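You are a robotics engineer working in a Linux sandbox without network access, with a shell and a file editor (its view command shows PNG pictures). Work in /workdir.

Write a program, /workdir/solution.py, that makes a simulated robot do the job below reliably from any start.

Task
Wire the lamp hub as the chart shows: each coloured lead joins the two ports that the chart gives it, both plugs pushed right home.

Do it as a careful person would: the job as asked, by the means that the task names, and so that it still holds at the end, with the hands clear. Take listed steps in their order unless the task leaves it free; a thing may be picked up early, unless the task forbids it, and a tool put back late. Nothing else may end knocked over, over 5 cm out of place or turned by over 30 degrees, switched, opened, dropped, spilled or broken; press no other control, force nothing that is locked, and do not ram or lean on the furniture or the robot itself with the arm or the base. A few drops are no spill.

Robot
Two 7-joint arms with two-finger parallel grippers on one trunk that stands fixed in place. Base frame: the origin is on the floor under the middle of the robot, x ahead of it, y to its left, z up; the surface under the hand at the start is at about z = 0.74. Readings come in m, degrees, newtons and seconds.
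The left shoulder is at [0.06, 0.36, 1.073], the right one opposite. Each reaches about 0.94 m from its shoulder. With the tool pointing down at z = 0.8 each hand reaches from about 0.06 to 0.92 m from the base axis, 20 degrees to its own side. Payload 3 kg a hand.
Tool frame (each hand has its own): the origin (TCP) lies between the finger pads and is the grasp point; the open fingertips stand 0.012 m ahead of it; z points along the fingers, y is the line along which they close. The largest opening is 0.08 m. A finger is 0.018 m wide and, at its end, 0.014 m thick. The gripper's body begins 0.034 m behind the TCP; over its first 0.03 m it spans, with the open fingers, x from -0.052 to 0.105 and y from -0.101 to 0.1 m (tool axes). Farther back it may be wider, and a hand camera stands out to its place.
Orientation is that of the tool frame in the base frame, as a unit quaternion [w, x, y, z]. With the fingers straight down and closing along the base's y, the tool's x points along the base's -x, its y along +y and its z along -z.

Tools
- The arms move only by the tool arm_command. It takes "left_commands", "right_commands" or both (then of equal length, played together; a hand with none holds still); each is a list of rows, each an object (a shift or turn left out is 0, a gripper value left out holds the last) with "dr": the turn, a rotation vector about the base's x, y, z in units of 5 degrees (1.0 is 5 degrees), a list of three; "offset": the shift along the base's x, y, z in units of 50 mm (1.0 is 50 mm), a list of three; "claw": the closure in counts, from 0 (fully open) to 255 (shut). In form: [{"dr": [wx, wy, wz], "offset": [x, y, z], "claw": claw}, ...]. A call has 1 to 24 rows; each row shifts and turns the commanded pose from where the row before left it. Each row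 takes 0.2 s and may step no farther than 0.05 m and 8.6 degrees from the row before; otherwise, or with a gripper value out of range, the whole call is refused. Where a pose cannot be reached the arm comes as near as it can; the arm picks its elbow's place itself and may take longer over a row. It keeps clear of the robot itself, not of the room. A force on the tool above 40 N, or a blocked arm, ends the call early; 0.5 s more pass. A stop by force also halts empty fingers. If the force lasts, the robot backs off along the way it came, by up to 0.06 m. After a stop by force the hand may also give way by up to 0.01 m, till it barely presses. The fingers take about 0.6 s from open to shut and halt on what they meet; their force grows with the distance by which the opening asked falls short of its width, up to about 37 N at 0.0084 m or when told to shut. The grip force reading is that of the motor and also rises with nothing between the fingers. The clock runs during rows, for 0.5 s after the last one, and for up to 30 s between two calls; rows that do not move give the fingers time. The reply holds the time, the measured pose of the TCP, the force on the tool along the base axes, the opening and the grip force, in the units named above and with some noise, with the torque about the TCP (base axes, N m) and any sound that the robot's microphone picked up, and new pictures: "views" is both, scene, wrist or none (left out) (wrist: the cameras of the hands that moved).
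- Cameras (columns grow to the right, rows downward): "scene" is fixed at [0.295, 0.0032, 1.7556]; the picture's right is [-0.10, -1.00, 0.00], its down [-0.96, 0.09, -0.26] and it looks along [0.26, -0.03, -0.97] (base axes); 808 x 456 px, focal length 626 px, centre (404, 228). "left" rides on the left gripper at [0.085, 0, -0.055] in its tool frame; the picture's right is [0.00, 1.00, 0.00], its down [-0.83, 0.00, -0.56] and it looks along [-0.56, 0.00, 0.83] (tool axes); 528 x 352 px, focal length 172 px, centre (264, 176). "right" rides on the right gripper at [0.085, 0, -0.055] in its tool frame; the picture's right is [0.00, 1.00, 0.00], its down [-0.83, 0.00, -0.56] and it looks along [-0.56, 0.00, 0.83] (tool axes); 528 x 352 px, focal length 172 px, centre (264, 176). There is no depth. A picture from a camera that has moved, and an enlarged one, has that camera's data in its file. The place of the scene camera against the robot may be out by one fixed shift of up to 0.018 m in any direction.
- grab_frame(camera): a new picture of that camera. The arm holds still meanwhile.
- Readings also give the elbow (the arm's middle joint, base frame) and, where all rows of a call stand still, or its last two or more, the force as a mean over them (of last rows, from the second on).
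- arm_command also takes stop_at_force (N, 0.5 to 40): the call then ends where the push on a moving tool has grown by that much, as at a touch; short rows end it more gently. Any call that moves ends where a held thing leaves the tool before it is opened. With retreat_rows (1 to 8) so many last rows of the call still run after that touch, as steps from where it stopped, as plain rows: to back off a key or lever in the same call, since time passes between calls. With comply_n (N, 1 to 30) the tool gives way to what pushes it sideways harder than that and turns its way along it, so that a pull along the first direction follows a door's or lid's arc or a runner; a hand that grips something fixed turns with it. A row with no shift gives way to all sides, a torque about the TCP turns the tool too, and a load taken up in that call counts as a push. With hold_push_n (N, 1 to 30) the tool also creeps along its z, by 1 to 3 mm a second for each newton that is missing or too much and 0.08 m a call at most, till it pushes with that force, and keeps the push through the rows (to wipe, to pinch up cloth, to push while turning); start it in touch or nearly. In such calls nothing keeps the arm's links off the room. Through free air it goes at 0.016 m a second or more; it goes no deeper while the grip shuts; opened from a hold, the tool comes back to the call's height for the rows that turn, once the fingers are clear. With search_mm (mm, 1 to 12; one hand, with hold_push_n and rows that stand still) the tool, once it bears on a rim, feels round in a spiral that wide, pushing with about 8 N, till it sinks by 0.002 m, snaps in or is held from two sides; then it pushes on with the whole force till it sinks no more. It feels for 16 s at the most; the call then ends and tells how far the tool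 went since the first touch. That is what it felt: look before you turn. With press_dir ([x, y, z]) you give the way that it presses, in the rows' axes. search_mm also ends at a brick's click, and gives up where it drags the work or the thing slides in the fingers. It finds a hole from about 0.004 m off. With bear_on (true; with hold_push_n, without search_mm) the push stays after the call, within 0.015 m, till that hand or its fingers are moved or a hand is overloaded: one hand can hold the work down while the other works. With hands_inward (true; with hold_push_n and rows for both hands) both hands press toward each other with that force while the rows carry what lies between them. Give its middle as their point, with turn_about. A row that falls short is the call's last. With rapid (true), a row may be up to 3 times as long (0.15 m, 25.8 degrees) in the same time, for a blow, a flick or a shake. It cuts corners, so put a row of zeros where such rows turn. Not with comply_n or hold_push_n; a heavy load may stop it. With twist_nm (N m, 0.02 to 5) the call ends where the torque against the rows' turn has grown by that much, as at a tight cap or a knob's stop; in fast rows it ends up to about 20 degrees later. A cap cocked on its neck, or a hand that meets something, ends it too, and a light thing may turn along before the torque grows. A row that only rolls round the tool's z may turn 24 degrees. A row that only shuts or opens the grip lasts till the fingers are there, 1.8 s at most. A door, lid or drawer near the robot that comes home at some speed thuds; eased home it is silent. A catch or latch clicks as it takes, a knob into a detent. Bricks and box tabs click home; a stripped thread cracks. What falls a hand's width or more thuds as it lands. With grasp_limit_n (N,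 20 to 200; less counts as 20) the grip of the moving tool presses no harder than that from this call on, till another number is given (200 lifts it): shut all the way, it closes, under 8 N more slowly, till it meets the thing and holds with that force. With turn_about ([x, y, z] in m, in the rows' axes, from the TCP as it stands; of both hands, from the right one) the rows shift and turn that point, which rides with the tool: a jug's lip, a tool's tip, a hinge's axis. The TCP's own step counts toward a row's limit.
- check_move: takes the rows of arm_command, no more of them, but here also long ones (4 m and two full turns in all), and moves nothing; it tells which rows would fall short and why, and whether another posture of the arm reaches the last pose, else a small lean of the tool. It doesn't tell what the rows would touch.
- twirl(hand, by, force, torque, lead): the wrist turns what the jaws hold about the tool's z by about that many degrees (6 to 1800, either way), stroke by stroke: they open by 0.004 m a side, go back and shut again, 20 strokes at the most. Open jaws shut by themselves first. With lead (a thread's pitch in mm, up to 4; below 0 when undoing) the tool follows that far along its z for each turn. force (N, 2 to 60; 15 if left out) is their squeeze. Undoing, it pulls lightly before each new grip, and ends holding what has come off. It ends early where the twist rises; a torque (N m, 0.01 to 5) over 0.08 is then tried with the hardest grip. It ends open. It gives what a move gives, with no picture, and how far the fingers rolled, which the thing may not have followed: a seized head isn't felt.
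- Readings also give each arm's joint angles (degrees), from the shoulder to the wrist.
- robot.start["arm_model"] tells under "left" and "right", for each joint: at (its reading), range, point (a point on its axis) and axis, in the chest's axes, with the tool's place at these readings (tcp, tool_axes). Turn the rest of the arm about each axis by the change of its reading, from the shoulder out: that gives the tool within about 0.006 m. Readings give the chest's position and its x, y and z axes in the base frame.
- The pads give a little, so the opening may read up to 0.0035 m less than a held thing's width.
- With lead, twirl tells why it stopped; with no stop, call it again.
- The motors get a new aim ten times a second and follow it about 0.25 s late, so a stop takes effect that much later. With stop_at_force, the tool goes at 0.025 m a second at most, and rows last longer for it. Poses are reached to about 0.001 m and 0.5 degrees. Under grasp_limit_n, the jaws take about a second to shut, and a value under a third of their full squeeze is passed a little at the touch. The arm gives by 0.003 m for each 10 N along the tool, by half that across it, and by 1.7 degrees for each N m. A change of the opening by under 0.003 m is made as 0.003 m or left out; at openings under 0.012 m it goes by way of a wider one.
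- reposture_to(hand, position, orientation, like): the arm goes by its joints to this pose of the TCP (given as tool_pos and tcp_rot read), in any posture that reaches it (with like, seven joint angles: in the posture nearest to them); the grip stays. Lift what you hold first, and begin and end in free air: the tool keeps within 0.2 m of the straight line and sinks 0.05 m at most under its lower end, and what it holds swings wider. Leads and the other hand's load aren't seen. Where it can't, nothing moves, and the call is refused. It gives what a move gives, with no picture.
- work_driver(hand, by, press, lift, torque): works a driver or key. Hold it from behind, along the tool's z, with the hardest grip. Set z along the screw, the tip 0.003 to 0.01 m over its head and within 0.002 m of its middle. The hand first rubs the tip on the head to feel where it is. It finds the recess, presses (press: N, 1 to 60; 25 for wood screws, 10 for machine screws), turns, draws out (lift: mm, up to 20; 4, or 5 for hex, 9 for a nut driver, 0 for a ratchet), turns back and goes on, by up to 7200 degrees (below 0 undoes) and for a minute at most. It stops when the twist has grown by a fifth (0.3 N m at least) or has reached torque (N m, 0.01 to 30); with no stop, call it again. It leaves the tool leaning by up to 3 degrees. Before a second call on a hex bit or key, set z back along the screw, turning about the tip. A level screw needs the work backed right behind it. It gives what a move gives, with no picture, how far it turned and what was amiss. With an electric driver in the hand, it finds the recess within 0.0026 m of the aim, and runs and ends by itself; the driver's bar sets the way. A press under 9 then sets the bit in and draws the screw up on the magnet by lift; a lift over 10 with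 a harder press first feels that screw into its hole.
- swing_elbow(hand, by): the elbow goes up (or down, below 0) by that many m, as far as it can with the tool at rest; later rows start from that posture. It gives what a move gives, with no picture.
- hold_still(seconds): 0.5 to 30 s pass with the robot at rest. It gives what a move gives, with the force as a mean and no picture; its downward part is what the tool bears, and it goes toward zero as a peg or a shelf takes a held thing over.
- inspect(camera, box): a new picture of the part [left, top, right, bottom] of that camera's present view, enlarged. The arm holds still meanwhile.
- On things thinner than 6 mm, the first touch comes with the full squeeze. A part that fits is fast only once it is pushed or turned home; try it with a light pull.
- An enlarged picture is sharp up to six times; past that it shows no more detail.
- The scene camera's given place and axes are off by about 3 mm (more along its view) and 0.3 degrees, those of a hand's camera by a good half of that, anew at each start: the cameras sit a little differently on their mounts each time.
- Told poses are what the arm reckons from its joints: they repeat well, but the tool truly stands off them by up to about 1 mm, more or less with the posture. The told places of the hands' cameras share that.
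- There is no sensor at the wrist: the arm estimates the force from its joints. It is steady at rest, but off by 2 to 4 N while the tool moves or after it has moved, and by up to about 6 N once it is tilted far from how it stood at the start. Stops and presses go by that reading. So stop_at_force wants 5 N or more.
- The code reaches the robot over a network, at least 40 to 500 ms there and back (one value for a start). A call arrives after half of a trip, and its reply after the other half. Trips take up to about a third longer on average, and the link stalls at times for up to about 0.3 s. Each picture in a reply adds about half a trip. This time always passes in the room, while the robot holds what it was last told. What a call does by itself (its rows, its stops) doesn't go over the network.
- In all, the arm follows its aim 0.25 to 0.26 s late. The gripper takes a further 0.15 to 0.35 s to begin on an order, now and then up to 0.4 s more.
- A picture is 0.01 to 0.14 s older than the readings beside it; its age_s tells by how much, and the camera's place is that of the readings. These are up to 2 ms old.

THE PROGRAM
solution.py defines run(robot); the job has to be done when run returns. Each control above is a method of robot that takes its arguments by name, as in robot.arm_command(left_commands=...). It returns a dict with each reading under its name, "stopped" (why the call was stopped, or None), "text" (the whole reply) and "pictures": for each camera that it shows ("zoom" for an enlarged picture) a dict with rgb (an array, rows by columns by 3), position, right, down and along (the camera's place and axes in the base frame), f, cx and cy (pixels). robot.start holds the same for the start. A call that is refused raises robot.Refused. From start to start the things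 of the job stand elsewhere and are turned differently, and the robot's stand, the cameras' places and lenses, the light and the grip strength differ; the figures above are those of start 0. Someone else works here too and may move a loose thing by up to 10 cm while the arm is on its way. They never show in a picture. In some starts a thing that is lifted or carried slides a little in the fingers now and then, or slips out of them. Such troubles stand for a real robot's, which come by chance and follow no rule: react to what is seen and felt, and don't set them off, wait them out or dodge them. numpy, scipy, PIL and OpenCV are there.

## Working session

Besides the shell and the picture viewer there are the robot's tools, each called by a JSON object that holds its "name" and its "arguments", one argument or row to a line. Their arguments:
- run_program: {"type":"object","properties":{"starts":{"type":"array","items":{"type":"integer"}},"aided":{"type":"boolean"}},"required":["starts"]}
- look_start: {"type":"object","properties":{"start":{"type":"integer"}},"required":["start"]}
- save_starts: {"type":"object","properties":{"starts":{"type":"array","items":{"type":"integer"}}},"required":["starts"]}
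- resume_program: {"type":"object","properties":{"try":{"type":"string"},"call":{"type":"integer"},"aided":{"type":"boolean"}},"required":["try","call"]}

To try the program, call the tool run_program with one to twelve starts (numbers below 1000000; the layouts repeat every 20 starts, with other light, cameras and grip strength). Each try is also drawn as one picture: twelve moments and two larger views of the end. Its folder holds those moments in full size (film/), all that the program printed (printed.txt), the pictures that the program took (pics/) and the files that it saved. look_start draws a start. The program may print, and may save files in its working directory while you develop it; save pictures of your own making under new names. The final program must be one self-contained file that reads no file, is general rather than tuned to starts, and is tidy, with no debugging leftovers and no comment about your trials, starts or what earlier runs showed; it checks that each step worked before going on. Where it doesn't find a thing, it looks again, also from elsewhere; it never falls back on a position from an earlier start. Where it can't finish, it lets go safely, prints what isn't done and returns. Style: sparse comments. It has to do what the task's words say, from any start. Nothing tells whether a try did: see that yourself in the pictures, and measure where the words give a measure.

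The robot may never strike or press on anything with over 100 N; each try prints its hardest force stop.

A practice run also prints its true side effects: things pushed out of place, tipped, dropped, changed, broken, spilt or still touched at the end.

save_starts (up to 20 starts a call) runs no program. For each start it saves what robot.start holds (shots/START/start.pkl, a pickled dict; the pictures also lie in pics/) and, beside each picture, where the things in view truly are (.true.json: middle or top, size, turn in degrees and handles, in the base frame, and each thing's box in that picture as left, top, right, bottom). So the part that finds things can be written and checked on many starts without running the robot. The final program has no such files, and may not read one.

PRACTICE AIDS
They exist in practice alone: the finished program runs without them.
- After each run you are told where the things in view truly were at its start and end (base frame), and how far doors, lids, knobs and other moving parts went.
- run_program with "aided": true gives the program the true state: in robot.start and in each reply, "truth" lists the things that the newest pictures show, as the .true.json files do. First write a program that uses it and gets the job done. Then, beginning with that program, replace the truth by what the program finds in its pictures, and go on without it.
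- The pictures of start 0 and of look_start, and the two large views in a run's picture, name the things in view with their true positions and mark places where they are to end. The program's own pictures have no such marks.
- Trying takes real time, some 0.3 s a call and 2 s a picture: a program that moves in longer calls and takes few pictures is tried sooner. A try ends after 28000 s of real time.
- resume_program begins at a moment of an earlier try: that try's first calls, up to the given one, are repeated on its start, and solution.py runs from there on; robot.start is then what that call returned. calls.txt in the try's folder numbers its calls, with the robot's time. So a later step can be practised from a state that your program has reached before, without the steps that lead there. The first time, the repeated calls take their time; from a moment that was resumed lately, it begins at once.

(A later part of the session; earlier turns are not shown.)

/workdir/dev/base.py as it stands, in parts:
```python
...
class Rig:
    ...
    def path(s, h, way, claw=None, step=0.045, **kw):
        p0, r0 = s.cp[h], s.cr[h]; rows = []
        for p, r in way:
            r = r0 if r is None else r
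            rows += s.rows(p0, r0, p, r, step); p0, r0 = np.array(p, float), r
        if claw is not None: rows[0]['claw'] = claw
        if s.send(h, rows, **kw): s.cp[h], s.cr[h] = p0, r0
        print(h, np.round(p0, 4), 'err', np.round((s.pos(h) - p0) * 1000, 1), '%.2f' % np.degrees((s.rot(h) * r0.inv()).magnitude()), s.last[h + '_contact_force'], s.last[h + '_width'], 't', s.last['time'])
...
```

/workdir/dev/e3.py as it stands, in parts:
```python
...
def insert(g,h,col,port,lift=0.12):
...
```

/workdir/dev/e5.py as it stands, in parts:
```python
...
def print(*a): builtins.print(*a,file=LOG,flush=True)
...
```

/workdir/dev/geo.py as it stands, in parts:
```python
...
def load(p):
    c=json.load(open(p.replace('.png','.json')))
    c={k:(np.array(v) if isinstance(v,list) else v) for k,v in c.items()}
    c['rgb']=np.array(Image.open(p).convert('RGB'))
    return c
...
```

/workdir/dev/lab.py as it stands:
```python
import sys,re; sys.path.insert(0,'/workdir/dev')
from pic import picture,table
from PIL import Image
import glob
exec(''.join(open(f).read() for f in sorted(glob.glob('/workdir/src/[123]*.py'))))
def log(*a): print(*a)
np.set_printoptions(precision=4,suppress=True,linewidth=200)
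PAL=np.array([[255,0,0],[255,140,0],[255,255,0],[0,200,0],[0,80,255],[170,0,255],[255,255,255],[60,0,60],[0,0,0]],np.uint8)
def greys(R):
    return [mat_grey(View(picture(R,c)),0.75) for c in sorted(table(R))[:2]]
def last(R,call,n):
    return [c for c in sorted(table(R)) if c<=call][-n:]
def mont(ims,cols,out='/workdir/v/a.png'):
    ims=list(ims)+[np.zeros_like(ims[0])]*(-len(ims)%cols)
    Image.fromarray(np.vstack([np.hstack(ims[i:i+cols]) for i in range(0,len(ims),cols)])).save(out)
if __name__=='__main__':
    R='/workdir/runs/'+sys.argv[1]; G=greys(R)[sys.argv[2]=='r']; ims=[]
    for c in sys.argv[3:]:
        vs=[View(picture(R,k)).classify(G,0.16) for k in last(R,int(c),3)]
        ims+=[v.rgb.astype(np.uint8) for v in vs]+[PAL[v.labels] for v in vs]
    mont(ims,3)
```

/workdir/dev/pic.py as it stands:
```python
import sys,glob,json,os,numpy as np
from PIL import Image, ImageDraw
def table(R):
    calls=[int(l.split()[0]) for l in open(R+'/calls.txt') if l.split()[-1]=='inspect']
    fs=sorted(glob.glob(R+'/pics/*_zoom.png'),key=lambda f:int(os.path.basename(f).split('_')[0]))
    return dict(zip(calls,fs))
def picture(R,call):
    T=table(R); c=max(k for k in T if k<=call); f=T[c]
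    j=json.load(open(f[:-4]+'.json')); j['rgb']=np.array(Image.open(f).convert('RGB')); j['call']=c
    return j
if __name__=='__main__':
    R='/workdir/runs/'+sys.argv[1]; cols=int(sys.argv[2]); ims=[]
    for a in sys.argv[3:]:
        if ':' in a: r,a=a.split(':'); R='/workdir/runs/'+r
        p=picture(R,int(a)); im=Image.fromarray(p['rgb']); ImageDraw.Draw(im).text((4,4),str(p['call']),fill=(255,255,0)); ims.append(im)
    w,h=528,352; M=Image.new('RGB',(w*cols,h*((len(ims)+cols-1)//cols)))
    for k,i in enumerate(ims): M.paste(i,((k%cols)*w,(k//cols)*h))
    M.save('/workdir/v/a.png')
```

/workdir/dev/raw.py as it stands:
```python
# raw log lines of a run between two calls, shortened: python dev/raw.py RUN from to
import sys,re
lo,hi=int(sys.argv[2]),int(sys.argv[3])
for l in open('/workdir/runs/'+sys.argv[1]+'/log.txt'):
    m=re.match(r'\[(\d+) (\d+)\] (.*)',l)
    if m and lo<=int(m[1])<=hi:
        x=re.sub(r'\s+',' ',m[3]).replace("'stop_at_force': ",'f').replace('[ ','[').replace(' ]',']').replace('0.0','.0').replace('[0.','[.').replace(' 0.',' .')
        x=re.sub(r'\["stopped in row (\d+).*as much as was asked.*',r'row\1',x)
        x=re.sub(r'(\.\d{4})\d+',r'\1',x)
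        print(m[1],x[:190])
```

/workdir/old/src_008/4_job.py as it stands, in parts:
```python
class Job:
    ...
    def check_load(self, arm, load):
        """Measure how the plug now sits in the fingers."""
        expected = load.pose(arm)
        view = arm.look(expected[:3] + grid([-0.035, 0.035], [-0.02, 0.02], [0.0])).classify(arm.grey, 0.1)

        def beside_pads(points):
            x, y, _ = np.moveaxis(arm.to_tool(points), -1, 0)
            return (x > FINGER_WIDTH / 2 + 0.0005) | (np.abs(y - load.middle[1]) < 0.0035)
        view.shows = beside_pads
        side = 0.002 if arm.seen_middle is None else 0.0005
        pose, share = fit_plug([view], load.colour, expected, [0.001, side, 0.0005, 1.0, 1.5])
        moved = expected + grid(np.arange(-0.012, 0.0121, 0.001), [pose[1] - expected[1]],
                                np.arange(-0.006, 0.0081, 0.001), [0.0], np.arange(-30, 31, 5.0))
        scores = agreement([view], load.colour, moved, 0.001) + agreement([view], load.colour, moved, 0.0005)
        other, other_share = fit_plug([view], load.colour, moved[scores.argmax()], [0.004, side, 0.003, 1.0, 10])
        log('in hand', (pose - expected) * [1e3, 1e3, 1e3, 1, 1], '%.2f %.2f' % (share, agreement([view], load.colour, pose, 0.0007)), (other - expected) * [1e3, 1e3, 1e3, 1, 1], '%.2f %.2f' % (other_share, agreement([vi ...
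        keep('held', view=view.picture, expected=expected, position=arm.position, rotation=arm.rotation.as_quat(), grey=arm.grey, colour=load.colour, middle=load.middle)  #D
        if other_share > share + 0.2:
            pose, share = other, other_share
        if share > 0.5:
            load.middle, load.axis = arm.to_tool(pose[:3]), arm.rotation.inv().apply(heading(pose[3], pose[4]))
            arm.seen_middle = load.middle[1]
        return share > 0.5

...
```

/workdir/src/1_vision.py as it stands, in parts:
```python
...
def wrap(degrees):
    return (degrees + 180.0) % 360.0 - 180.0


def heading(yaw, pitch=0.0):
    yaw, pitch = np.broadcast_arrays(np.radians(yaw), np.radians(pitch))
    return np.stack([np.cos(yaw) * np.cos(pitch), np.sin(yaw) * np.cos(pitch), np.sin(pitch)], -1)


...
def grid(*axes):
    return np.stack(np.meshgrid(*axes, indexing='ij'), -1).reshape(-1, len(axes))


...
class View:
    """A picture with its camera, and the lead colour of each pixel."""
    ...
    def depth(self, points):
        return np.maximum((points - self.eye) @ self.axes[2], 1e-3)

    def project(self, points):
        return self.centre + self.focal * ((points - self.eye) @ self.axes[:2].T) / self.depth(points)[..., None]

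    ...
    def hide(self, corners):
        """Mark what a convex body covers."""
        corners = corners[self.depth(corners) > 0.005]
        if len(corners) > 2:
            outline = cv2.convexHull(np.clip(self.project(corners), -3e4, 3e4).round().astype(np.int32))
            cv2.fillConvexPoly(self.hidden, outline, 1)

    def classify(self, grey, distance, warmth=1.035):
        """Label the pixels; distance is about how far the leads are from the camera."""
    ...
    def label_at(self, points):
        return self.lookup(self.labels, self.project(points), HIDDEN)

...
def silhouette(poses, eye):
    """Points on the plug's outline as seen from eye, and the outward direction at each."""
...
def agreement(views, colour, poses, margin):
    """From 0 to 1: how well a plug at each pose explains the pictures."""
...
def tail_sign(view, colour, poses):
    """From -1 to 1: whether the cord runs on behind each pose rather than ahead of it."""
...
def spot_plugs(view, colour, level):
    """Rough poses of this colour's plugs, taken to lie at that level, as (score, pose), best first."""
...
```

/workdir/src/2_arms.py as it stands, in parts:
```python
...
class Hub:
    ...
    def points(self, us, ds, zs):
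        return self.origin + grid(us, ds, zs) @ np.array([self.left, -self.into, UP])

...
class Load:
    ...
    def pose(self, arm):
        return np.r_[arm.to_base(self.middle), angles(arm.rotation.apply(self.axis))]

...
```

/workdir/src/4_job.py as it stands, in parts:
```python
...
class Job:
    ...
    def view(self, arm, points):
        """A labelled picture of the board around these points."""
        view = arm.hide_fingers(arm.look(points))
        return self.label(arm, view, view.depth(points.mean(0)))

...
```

```bash
cd /workdir && cat > dev/t20.py <<'E'
# labelled plug candidates from saved overviews -> dev/cands.pkl
import sys,pickle,glob,re,time; sys.path.insert(0,'/workdir/dev')
from lab import *
lying=dict(blue=(350,302),orange=(240,192),green=(130,82),red=(20,-28),yellow=(-90,-138),white=(-200,-248),purple=(-310,-358))
def views_at(R,c,S):
    hub=Hub(S['hub']); fl=S['floor']; vs=[View(picture(R,cc)) for cc in sorted(t for t in table(R) if t<=c)[-2:]]
    for v,g in zip(vs,S['grey']):
        tcp=v.eye+[0.085,0,-0.055]
        for sg in (-1,1): v.hide(tcp+np.r_[grid([-0.01,0.01],[0,sg*0.016],[-0.013,0.01]),grid([-0.015,0.015],[0,sg*0.07],[0.034])])
        v.hide(hub.points(hub.places[[0, -1]] + [0.04, -0.04], [0.009, -0.06], fl + np.array([0, BOX_HEIGHT])))
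        for port in S['filled']: v.hide(hub.ports[port] + grid([-BARREL - RELIEF, 0], [-0.009, 0.009], [-0.008, 0.008]))
        v.classify(g,0.33)
    return hub,fl,vs
if __name__=='__main__':
    out=[]
    for R in sorted(glob.glob('/workdir/runs/012*')):
        ks=sorted(glob.glob(R+'/k*_state.pkl'))
        for k in ks[2:19:3]:
            c=int(k[-14:-10]); S=pickle.load(open(k,'rb')); hub,fl,vs=views_at(R,c,S)
            for colour in COLOURS:
                n=sum(S['takes'][p]==colour for p in S['filled'])
                for vi,v in enumerate(vs):
                    for s,p in spot_plugs(v,colour,fl+RADIUS):
                        u,d=hub.u(p[:3])*1e3,hub.d(p[:3])*1e3
                        if not (abs(u)<450 and 12<d<340): continue
                        true=n<2 and min(abs(u-x) for x in lying[colour])<8 and abs(d-64)<9 and abs(wrap(p[3]))<15
                        out.append(dict(R=R,c=c,vi=vi,colour=colour,n=n,s=s,p=p,u=u,d=d,true=true))
        print(R,len(out),flush=True)
    pickle.dump(out,open('/workdir/dev/cands.pkl','wb'))
E
time python dev/t20.py | tail -1
```

```text
/workdir/runs/012_start132 2839
real	1m18.194s
user	1m13.705s
sys	0m4.175s
```

```bash
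cd /workdir && cat > dev/t21.py <<'E'
import sys; sys.path.insert(0,'/workdir/dev')
from t20 import *
C=pickle.load(open('/workdir/dev/cands.pkl','rb')); cache={}
def pin_sign(view, pose):
    """How much a pin ahead of this pose stands out from what lies beside it."""
    axis=heading(pose[3]); side=np.cross(UP,axis)
    pts=pose[:3]+grid(BARREL/2+np.linspace(0.004,0.012,5),np.linspace(-0.006,0.006,13))@np.array([axis,side])
    px=view.project(pts); val=ndimage.map_coordinates(np.log(view.rgb.min(2)+10),[px[:,1],px[:,0]],order=1,mode='nearest').reshape(5,13)
    prof=val.mean(0); mid=prof[4:9]
    return max(mid.max()-max(prof[:2].mean(),prof[-2:].mean()),0), max(min(prof[:2].mean(),prof[-2:].mean())-mid.min(),0), (view.label_at(pts).reshape(5,13)[:,4:9]>=0).mean()
rows=[];ims={0:[],1:[]}
for c in C:
    if c['s']<0.62: continue
    key=c['R'],c['c']
    if key not in cache:
        cache.clear(); cache[key]=views_at(c['R'],c['c'],pickle.load(open(c['R']+'/k%04d_state.pkl'%c['c'],'rb')))
    v=cache[key][2][c['vi']]; p=c['p']; pts,out=silhouette(p,v.eye)
    c['seen']=(v.label_at(pts+0.0025*out)!=HIDDEN).mean(); c['pin']=pin_sign(v,p); c['a']=[float(agreement([v],c['colour'],p,m)) for m in (0.0025,0.0015,0.001)]; c['tail']=float(tail_sign(v,c['colour'],p[None])[0]); c['depth']=float(v.depth(p[:3])); c['range']=np.linalg.norm(p[:3]-v.eye)
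    g=p[:3]+grid(np.arange(0.036,-0.05,-0.0006),np.arange(0.017,-0.017,-0.0006))@np.array([heading(p[3]),heading(p[3]+90)])
    px=v.project(g).reshape(144,-1,2).astype(np.float32); c['im']=cv2.remap(v.rgb,px[...,0],px[...,1],cv2.INTER_LINEAR).astype(np.uint8)
    rows.append(c)
pickle.dump(rows,open('/workdir/dev/cands2.pkl','wb'))
E
python dev/t21.py; cat > dev/t22.py <<'E'
import sys; sys.path.insert(0,'/workdir/dev')
from t20 import *
import random
C=pickle.load(open('/workdir/dev/cands2.pkl','rb'))
T=[c for c in C if c['true']]; F=[c for c in C if not c['true'] and (c['n']==2 or c['s']<0.9)]
print(len(T),len(F))
def tile(c):
    im=np.zeros((180,57,3),np.uint8); im[:144]=c['im']
    for k,t in enumerate(('%.2f %.1f'%(c['s'],c['seen']),'%.1f %.1f'%c['pin'][:2],'%d %d'%(c['u'],c['d']))): cv2.putText(im,t,(0,154+11*k),0,0.33,(255,255,0))
    return im
random.seed(0)
mont([tile(c) for c in sorted(F,key=lambda c:-c['s'])[:54]+sorted(T,key=lambda c:c['s'])[:81:3]+random.sample(T,27)],27)
for name,S in (('T',T),('F',F)):
    print(name,'s',np.percentile([c['s'] for c in S],[5,25,50,75,95]),'bright',np.percentile([c['pin'][0] for c in S],[5,25,50,75,95]),'dark',np.percentile([c['pin'][1] for c in S],[5,25,50,75,95]))
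E
python dev/t22.py
```

```text
504 1338
T s [0.7311 0.96   1.     1.     1.    ] bright [0.2079 0.4017 0.5015 0.5994 0.7871] dark [0.     0.     0.     0.0338 0.1761]
F s [0.6353 0.6868 0.7333 0.7882 0.8933] bright [0.     0.     0.0254 0.3102 0.683 ] dark [0.     0.     0.     0.1205 0.6018]
```

View /workdir/v/a.png

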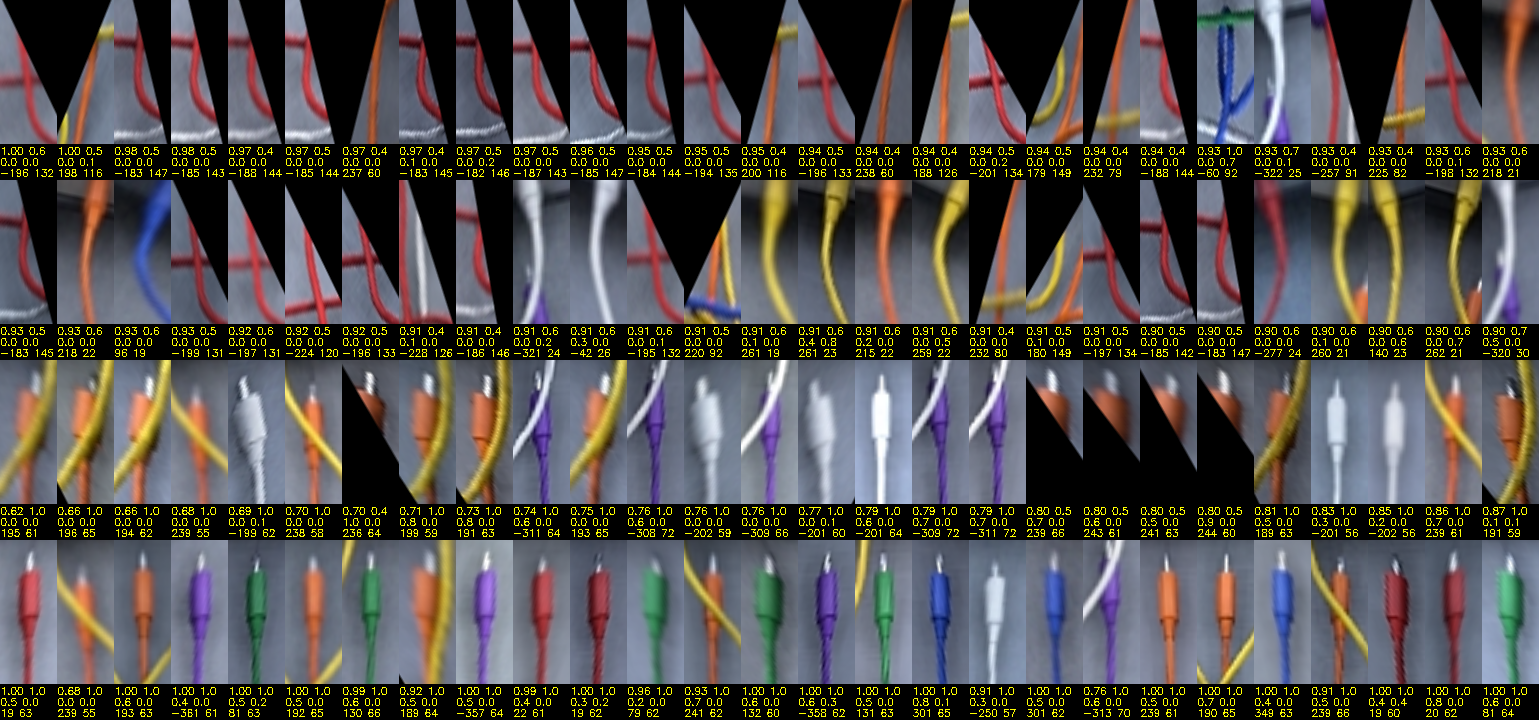

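```bash
cd /workdir && cat > dev/t23.py <<'E'
import sys; sys.path.insert(0,'/workdir/dev')
from t20 import *
from scipy.optimize import minimize
C=pickle.load(open('/workdir/dev/cands2.pkl','rb'))
C=[c for c in C if c['true'] or c['n']==2 or c['s']<0.9]
y=np.array([c['true'] for c in C],float)
X=np.array([[1,*c['a'],c['tail'],c['seen'],min(c['pin'][0],0.35)/0.35*(1-c['pin'][2]),c['pin'][2],c['range']] for c in C])
f=lambda w:np.logaddexp(0,-(2*y-1)*(X@w)).sum()+0.01*(w[1:]**2).sum()
w=minimize(f,np.zeros(X.shape[1])).x; print(dict(zip('1 a25 a15 a10 tail seen pin ahead range'.split(),w.round(1))))
def tile(c):
    im=np.zeros((180,57,3),np.uint8); im[:144]=c['im']
    for k,t in enumerate(('%.2f %.2f'%(c['z'],c['s']),'%.1f %.1f'%(c['pin'][0],c['range']),'%d %d'%(c['u'],c['d']))): cv2.putText(im,t,(0,154+11*k),0,0.33,(255,255,0))
    return im
for c,x in zip(C,X): c['z']=0.7*c['s']+0.3*x[6]-0.7*(1-c['seen'])-0.3*max(c['range']-0.4,0)
T=[c for c in C if c['true']]; F=[c for c in C if not c['true']]
near=[c for c in T if c['range']<0.43]
print('T near',np.percentile([c['z'] for c in near],[0,1,5,10,25,50]),'F',np.percentile([c['z'] for c in F],[50,75,90,95,99,100]))
mont([tile(c) for c in sorted(F,key=lambda c:-c['z'])[:54]+sorted(near,key=lambda c:c['z'])[:27]],27)
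E
python dev/t23.py
```

```text
{'1': np.float64(-29.7), 'a25': np.float64(9.0), 'a15': np.float64(1.8), 'a10': np.float64(7.9), 'tail': np.float64(-2.3), 'seen': np.float64(12.7), 'pin': np.float64(1.6), 'ahead': np.float64(3.0), 'range': np.float64(11.7)}
T near [0.4973 0.5554 0.6779 0.7643 0.8382 0.892 ] F [0.397  0.5103 0.5799 0.6296 0.7406 0.8363]
```

View /workdir/v/a.png

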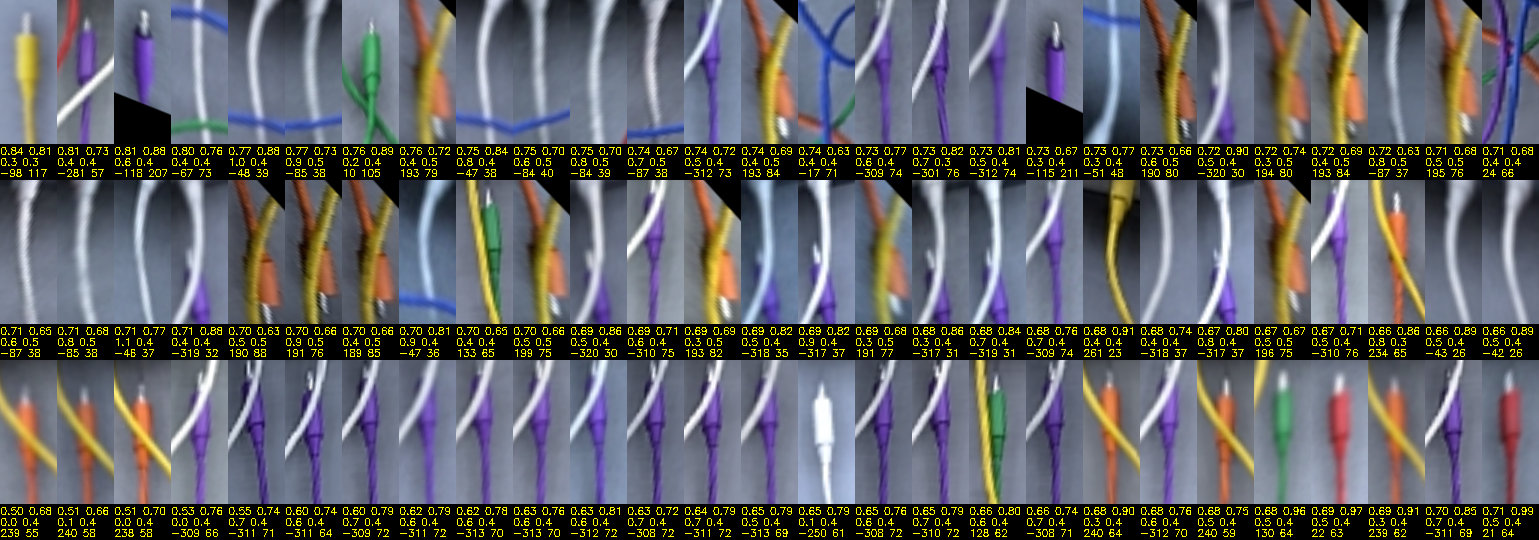

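```bash
cd /workdir && python dev/raw.py 012_start124 445 448 | cut -c1-260; python dev/raw.py 012_start132 500 503 | cut -c1-230; grep -h -B1 "hold_push_n': 25" runs/012*/log.txt | grep stop_at_force | sed -E 's/.*at \[([^]]*)\] F \[([^]]*)\].*row ([0-9]+).*(limit|asked).*/\1 \2 \3 \4/' | awk '{printf "%s %s z%.4f F%.0f\n",$8,$7,$3,$6}' | awk '{k=$1" "$2; n[k]++; s[k]=s[k]" "substr($4,2)} END{for(k in n) print k,n[k],substr(s[k],1,100)}'; python dev/raw.py 012_start124 632 645 | cut -c1-200
```

```text
445  > right at [.6553 -0.1891 .8653] F [4. -0.2 -0.7] w .014 
446  > right at [.6547 -0.1886 .8378] F [4.4 -1.1 -1.3] w .014 
447  > right {f7} at [.6549 -0.1887 .8282] F [3.4 -2.7 1.] w .014 STOP ['stopped in row 7 (right hand): the force on the tool passed its limit at 40 N (the readings are from after the stop); the
448  > right {'hold_push_n': 25, 'press_dir': [0, 0, -1], 'bear_on': True} at [.6547 -0.1885 .828] F [-4.7 -6.1 24.3] w .0143 
448 holding at -0.2694 [.6547 -0.1885 .828] [-4.7 -6.1 24.3]
500  > right at [.7547 -.0817 .8642] F [-0.1 .8 1.3] w .014 
501  > right at [.7548 -.0827 .8371] F [-0.6 .8 .9] w .014 
502  > right {f7} at [.7539 -.083 .8292] F [-0.4 . .7] w .014 STOP ['stopped in row 7 (right hand): the force on the tool passed its limit at 40 N (the readings are from after the stop); the com
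503  > right {'hold_push_n': 25, 'press_dir': [0, 0, -1], 'bear_on': True} at [.755 -.0821 .8283] F [-7.4 . 24.1] w .0141 
503 holding at -.0542 [.755 -.0821 .8283] [-7.4 . 24.1]
asked 10 4  -2 1 -0 -0
asked 8 95  4 1 0 0 3 1 0 2 1 -0 1 1 1 2 3 1 1 1 3 3 1 3 2 3 2 2 1 2 3 1 2 -1 -0 1 -2 0 3 2 3 0 3 1 1 1 2 1 1 0
asked 9 38  2 1 1 0 -0 7 2 -0 -0 2 1 -1 1 2 0 -0 1 -0 1 0 1 -0 2 -0 -0 2 1 1 -1 -0 2 1 -0 -0 0 0 0 1
limit 7 5  1 1 2 1 1
limit 8 4  -1 -1 0 2
asked 7 22  3 1 7 1 -1 3 -0 1 2 1 1 3 4 1 1 3 2 2 1 -0 3 0
632  > right at [.5675 -0.2786 .7769] F [1.7 -0.1 1.] w .021 
633  > right {f10} at [.568 -0.2786 .7628] F [1.6 .1 -0.4] w .021 
634  > right at [.568 -0.2786 .7628] F [1.7 .1 -0.4] w .0095 
634 gripped .0095 Load(colour='purple', middle=([-.0025, -.0003, .0035]), axis=([-1. , .0005, -.0058]), kind='firm') z -.0006
635  > right {f8} at [.5375 -0.2787 .8492] F [2.7 .2 1.7] w .0098 
636  > right {f8} at [.4321 -.0399 .8495] F [3.7 -1.1 .2] w .0095 
637  > right {f8} at [.4321 -.0397 .8042] F [1.7 .4 -0.4] w .0095 
638  > right {f7} at [.4126 -.0448 .7645] F [1.8 -1. 3.6] w .0095 
639  > right at [.4127 -.0445 .7635] F [2. -0.7 .3] w .0196 
640  > right at [.4127 -.0451 .844] F [1.7 -0.7 .6] w .0196 ['heard: thud']
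641  > right at [.4533 -0.1208 .9993] F [2.1 1.7 -0.4] w .0 
642  > left at [.4516 .2801 1.] F [-0.7 -0.6 -1.7] w .0 
643 unwound left [-13. -22. 25. 151. 12. 50. 2.] [-13. -22. 25. 151. 12. 50. 2.] [. -.0002 -0.]
645 hub at [-.0049 -4.7 .1] score .96
645 loose purple [((0.97), -89, 190, 68), ((0.96), -92, 191, 66)]
645 SETBACK a purple plug was not found
```

```bash
cd /workdir && python dev/raw.py 012_start120 725 731 | cut -c1-150; python dev/raw.py 012_start120 748 753 | cut -c1-150;python dev/raw.py 012_start131 466 473 | cut -c1-150; python - <<'E'
import re,glob,numpy as np
F=[];n=0;st=0
for f in glob.glob('/workdir/runs/012*/log.txt'):
    for l in open(f):
        m=re.search(r'> (left|right)  at \[(.*?)\] F \[(.*?)\] w ([\d.]+)',l)
        if m and float(m[2].split()[2])>0.84: F.append([float(v) for v in m[3].split()])
F=np.array(F); print(len(F),np.percentile(np.linalg.norm(F,axis=1),[50,90,99,99.9]),np.percentile(np.linalg.norm(F[:,:2],axis=1),[50,90,99,99.9]),np.percentile(F[:,2],[.1,1,99,99.9]))
E
```

```text
725  > left {f10} at [.4637 -.0848 .7633] F [1. .1 .9] w .0258 
726  > left at [.4638 -.0848 .7633] F [1. .1 .8] w .0099 
726 gripped .0099 Load(colour='purple', middle=([-.0079, -.0002, .0098]), axis=([-0.9652, -0.2613, -.0078]), kind='firm') z .0006
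727  > left {f8} at [.444 -.0966 .8332] F [3.4 2.1 .1] w .0099 STOP row4
728  > left {f8} at [.4438 -0.1001 .8479] F [6.7 2.8 -2.5] w .0099 STOP row1
729  > left {f14} at [.4628 -.0875 .7658] F [.8 .8 -1.3] w .0099 
730  > left at [.4629 -.0874 .7656] F [1. .9 -1.3] w .0198 
731  > left at [.4632 -.0877 .8461] F [2.5 1.9 -0.5] w .0198 
731 SETBACK the purple lead is caught
748  > left {f10} at [.4664 -.0862 .7638] F [2.2 1.4 -0.7] w .0209 
749  > left at [.4664 -.0862 .7638] F [2.2 1.2 -0.7] w .0099 
749 gripped .0099 Load(colour='purple', middle=([-.0024, .0019, .0116]), axis=([-0.9934, -.0084, .1141]), kind='firm') z .0011
750  > left {f8} at [.4407 -.0965 .8501] F [5.4 3.5 -3.1] w .0099 
751  > left {f14} at [.4662 -.0862 .7655] F [1.6 2.3 -0.2] w .0099 
752  > left at [.4663 -.0862 .7655] F [1.9 2.5 -0.1] w .0198 
753  > left at [.4666 -.0855 .846] F [1.7 1.8 -1.3] w .0198 
753 SETBACK the purple lead is caught
466  > left at [.658 .2439 .7634] F [1.6 2. .9] w .0099 
466 gripped .0099 Load(colour='orange', middle=([-.0075, -.0026, .0093]), axis=([-0.9287, -0.3709, .0013]), kind='firm') z .0002
467  > left {f8} at [.6298 .2331 .8497] F [-0.1 .1 -1.2] w .0099 
468  > left {f8} at [.6379 .101 .8496] F [2.9 5. -1.9] w .0099 STOP row4
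469  > left {f8} at [.6393 .0854 .8482] F [3.7 7.7 -3.6] w .0099 STOP row1
470  > left {f14} at [.6272 .2306 .8522] F [1.2 1. -0.5] w .0099 
471  > left {f14} at [.6551 .2419 .7666] F [-0.2 1.1 .6] w .0099 
472  > left at [.6554 .2419 .767] F [.1 1.1 .4] w .0198 
473  > left at [.6551 .2429 .8468] F [1.1 .6 -1.6] w .0198 
473 SETBACK the orange lead is caught
3278 [1.67630546 3.02985148 4.26154093 6.68336915] [1.36014705 2.75862284 4.07411131 5.39144287] [-5.4446 -2.5     2.223   3.0723]
```

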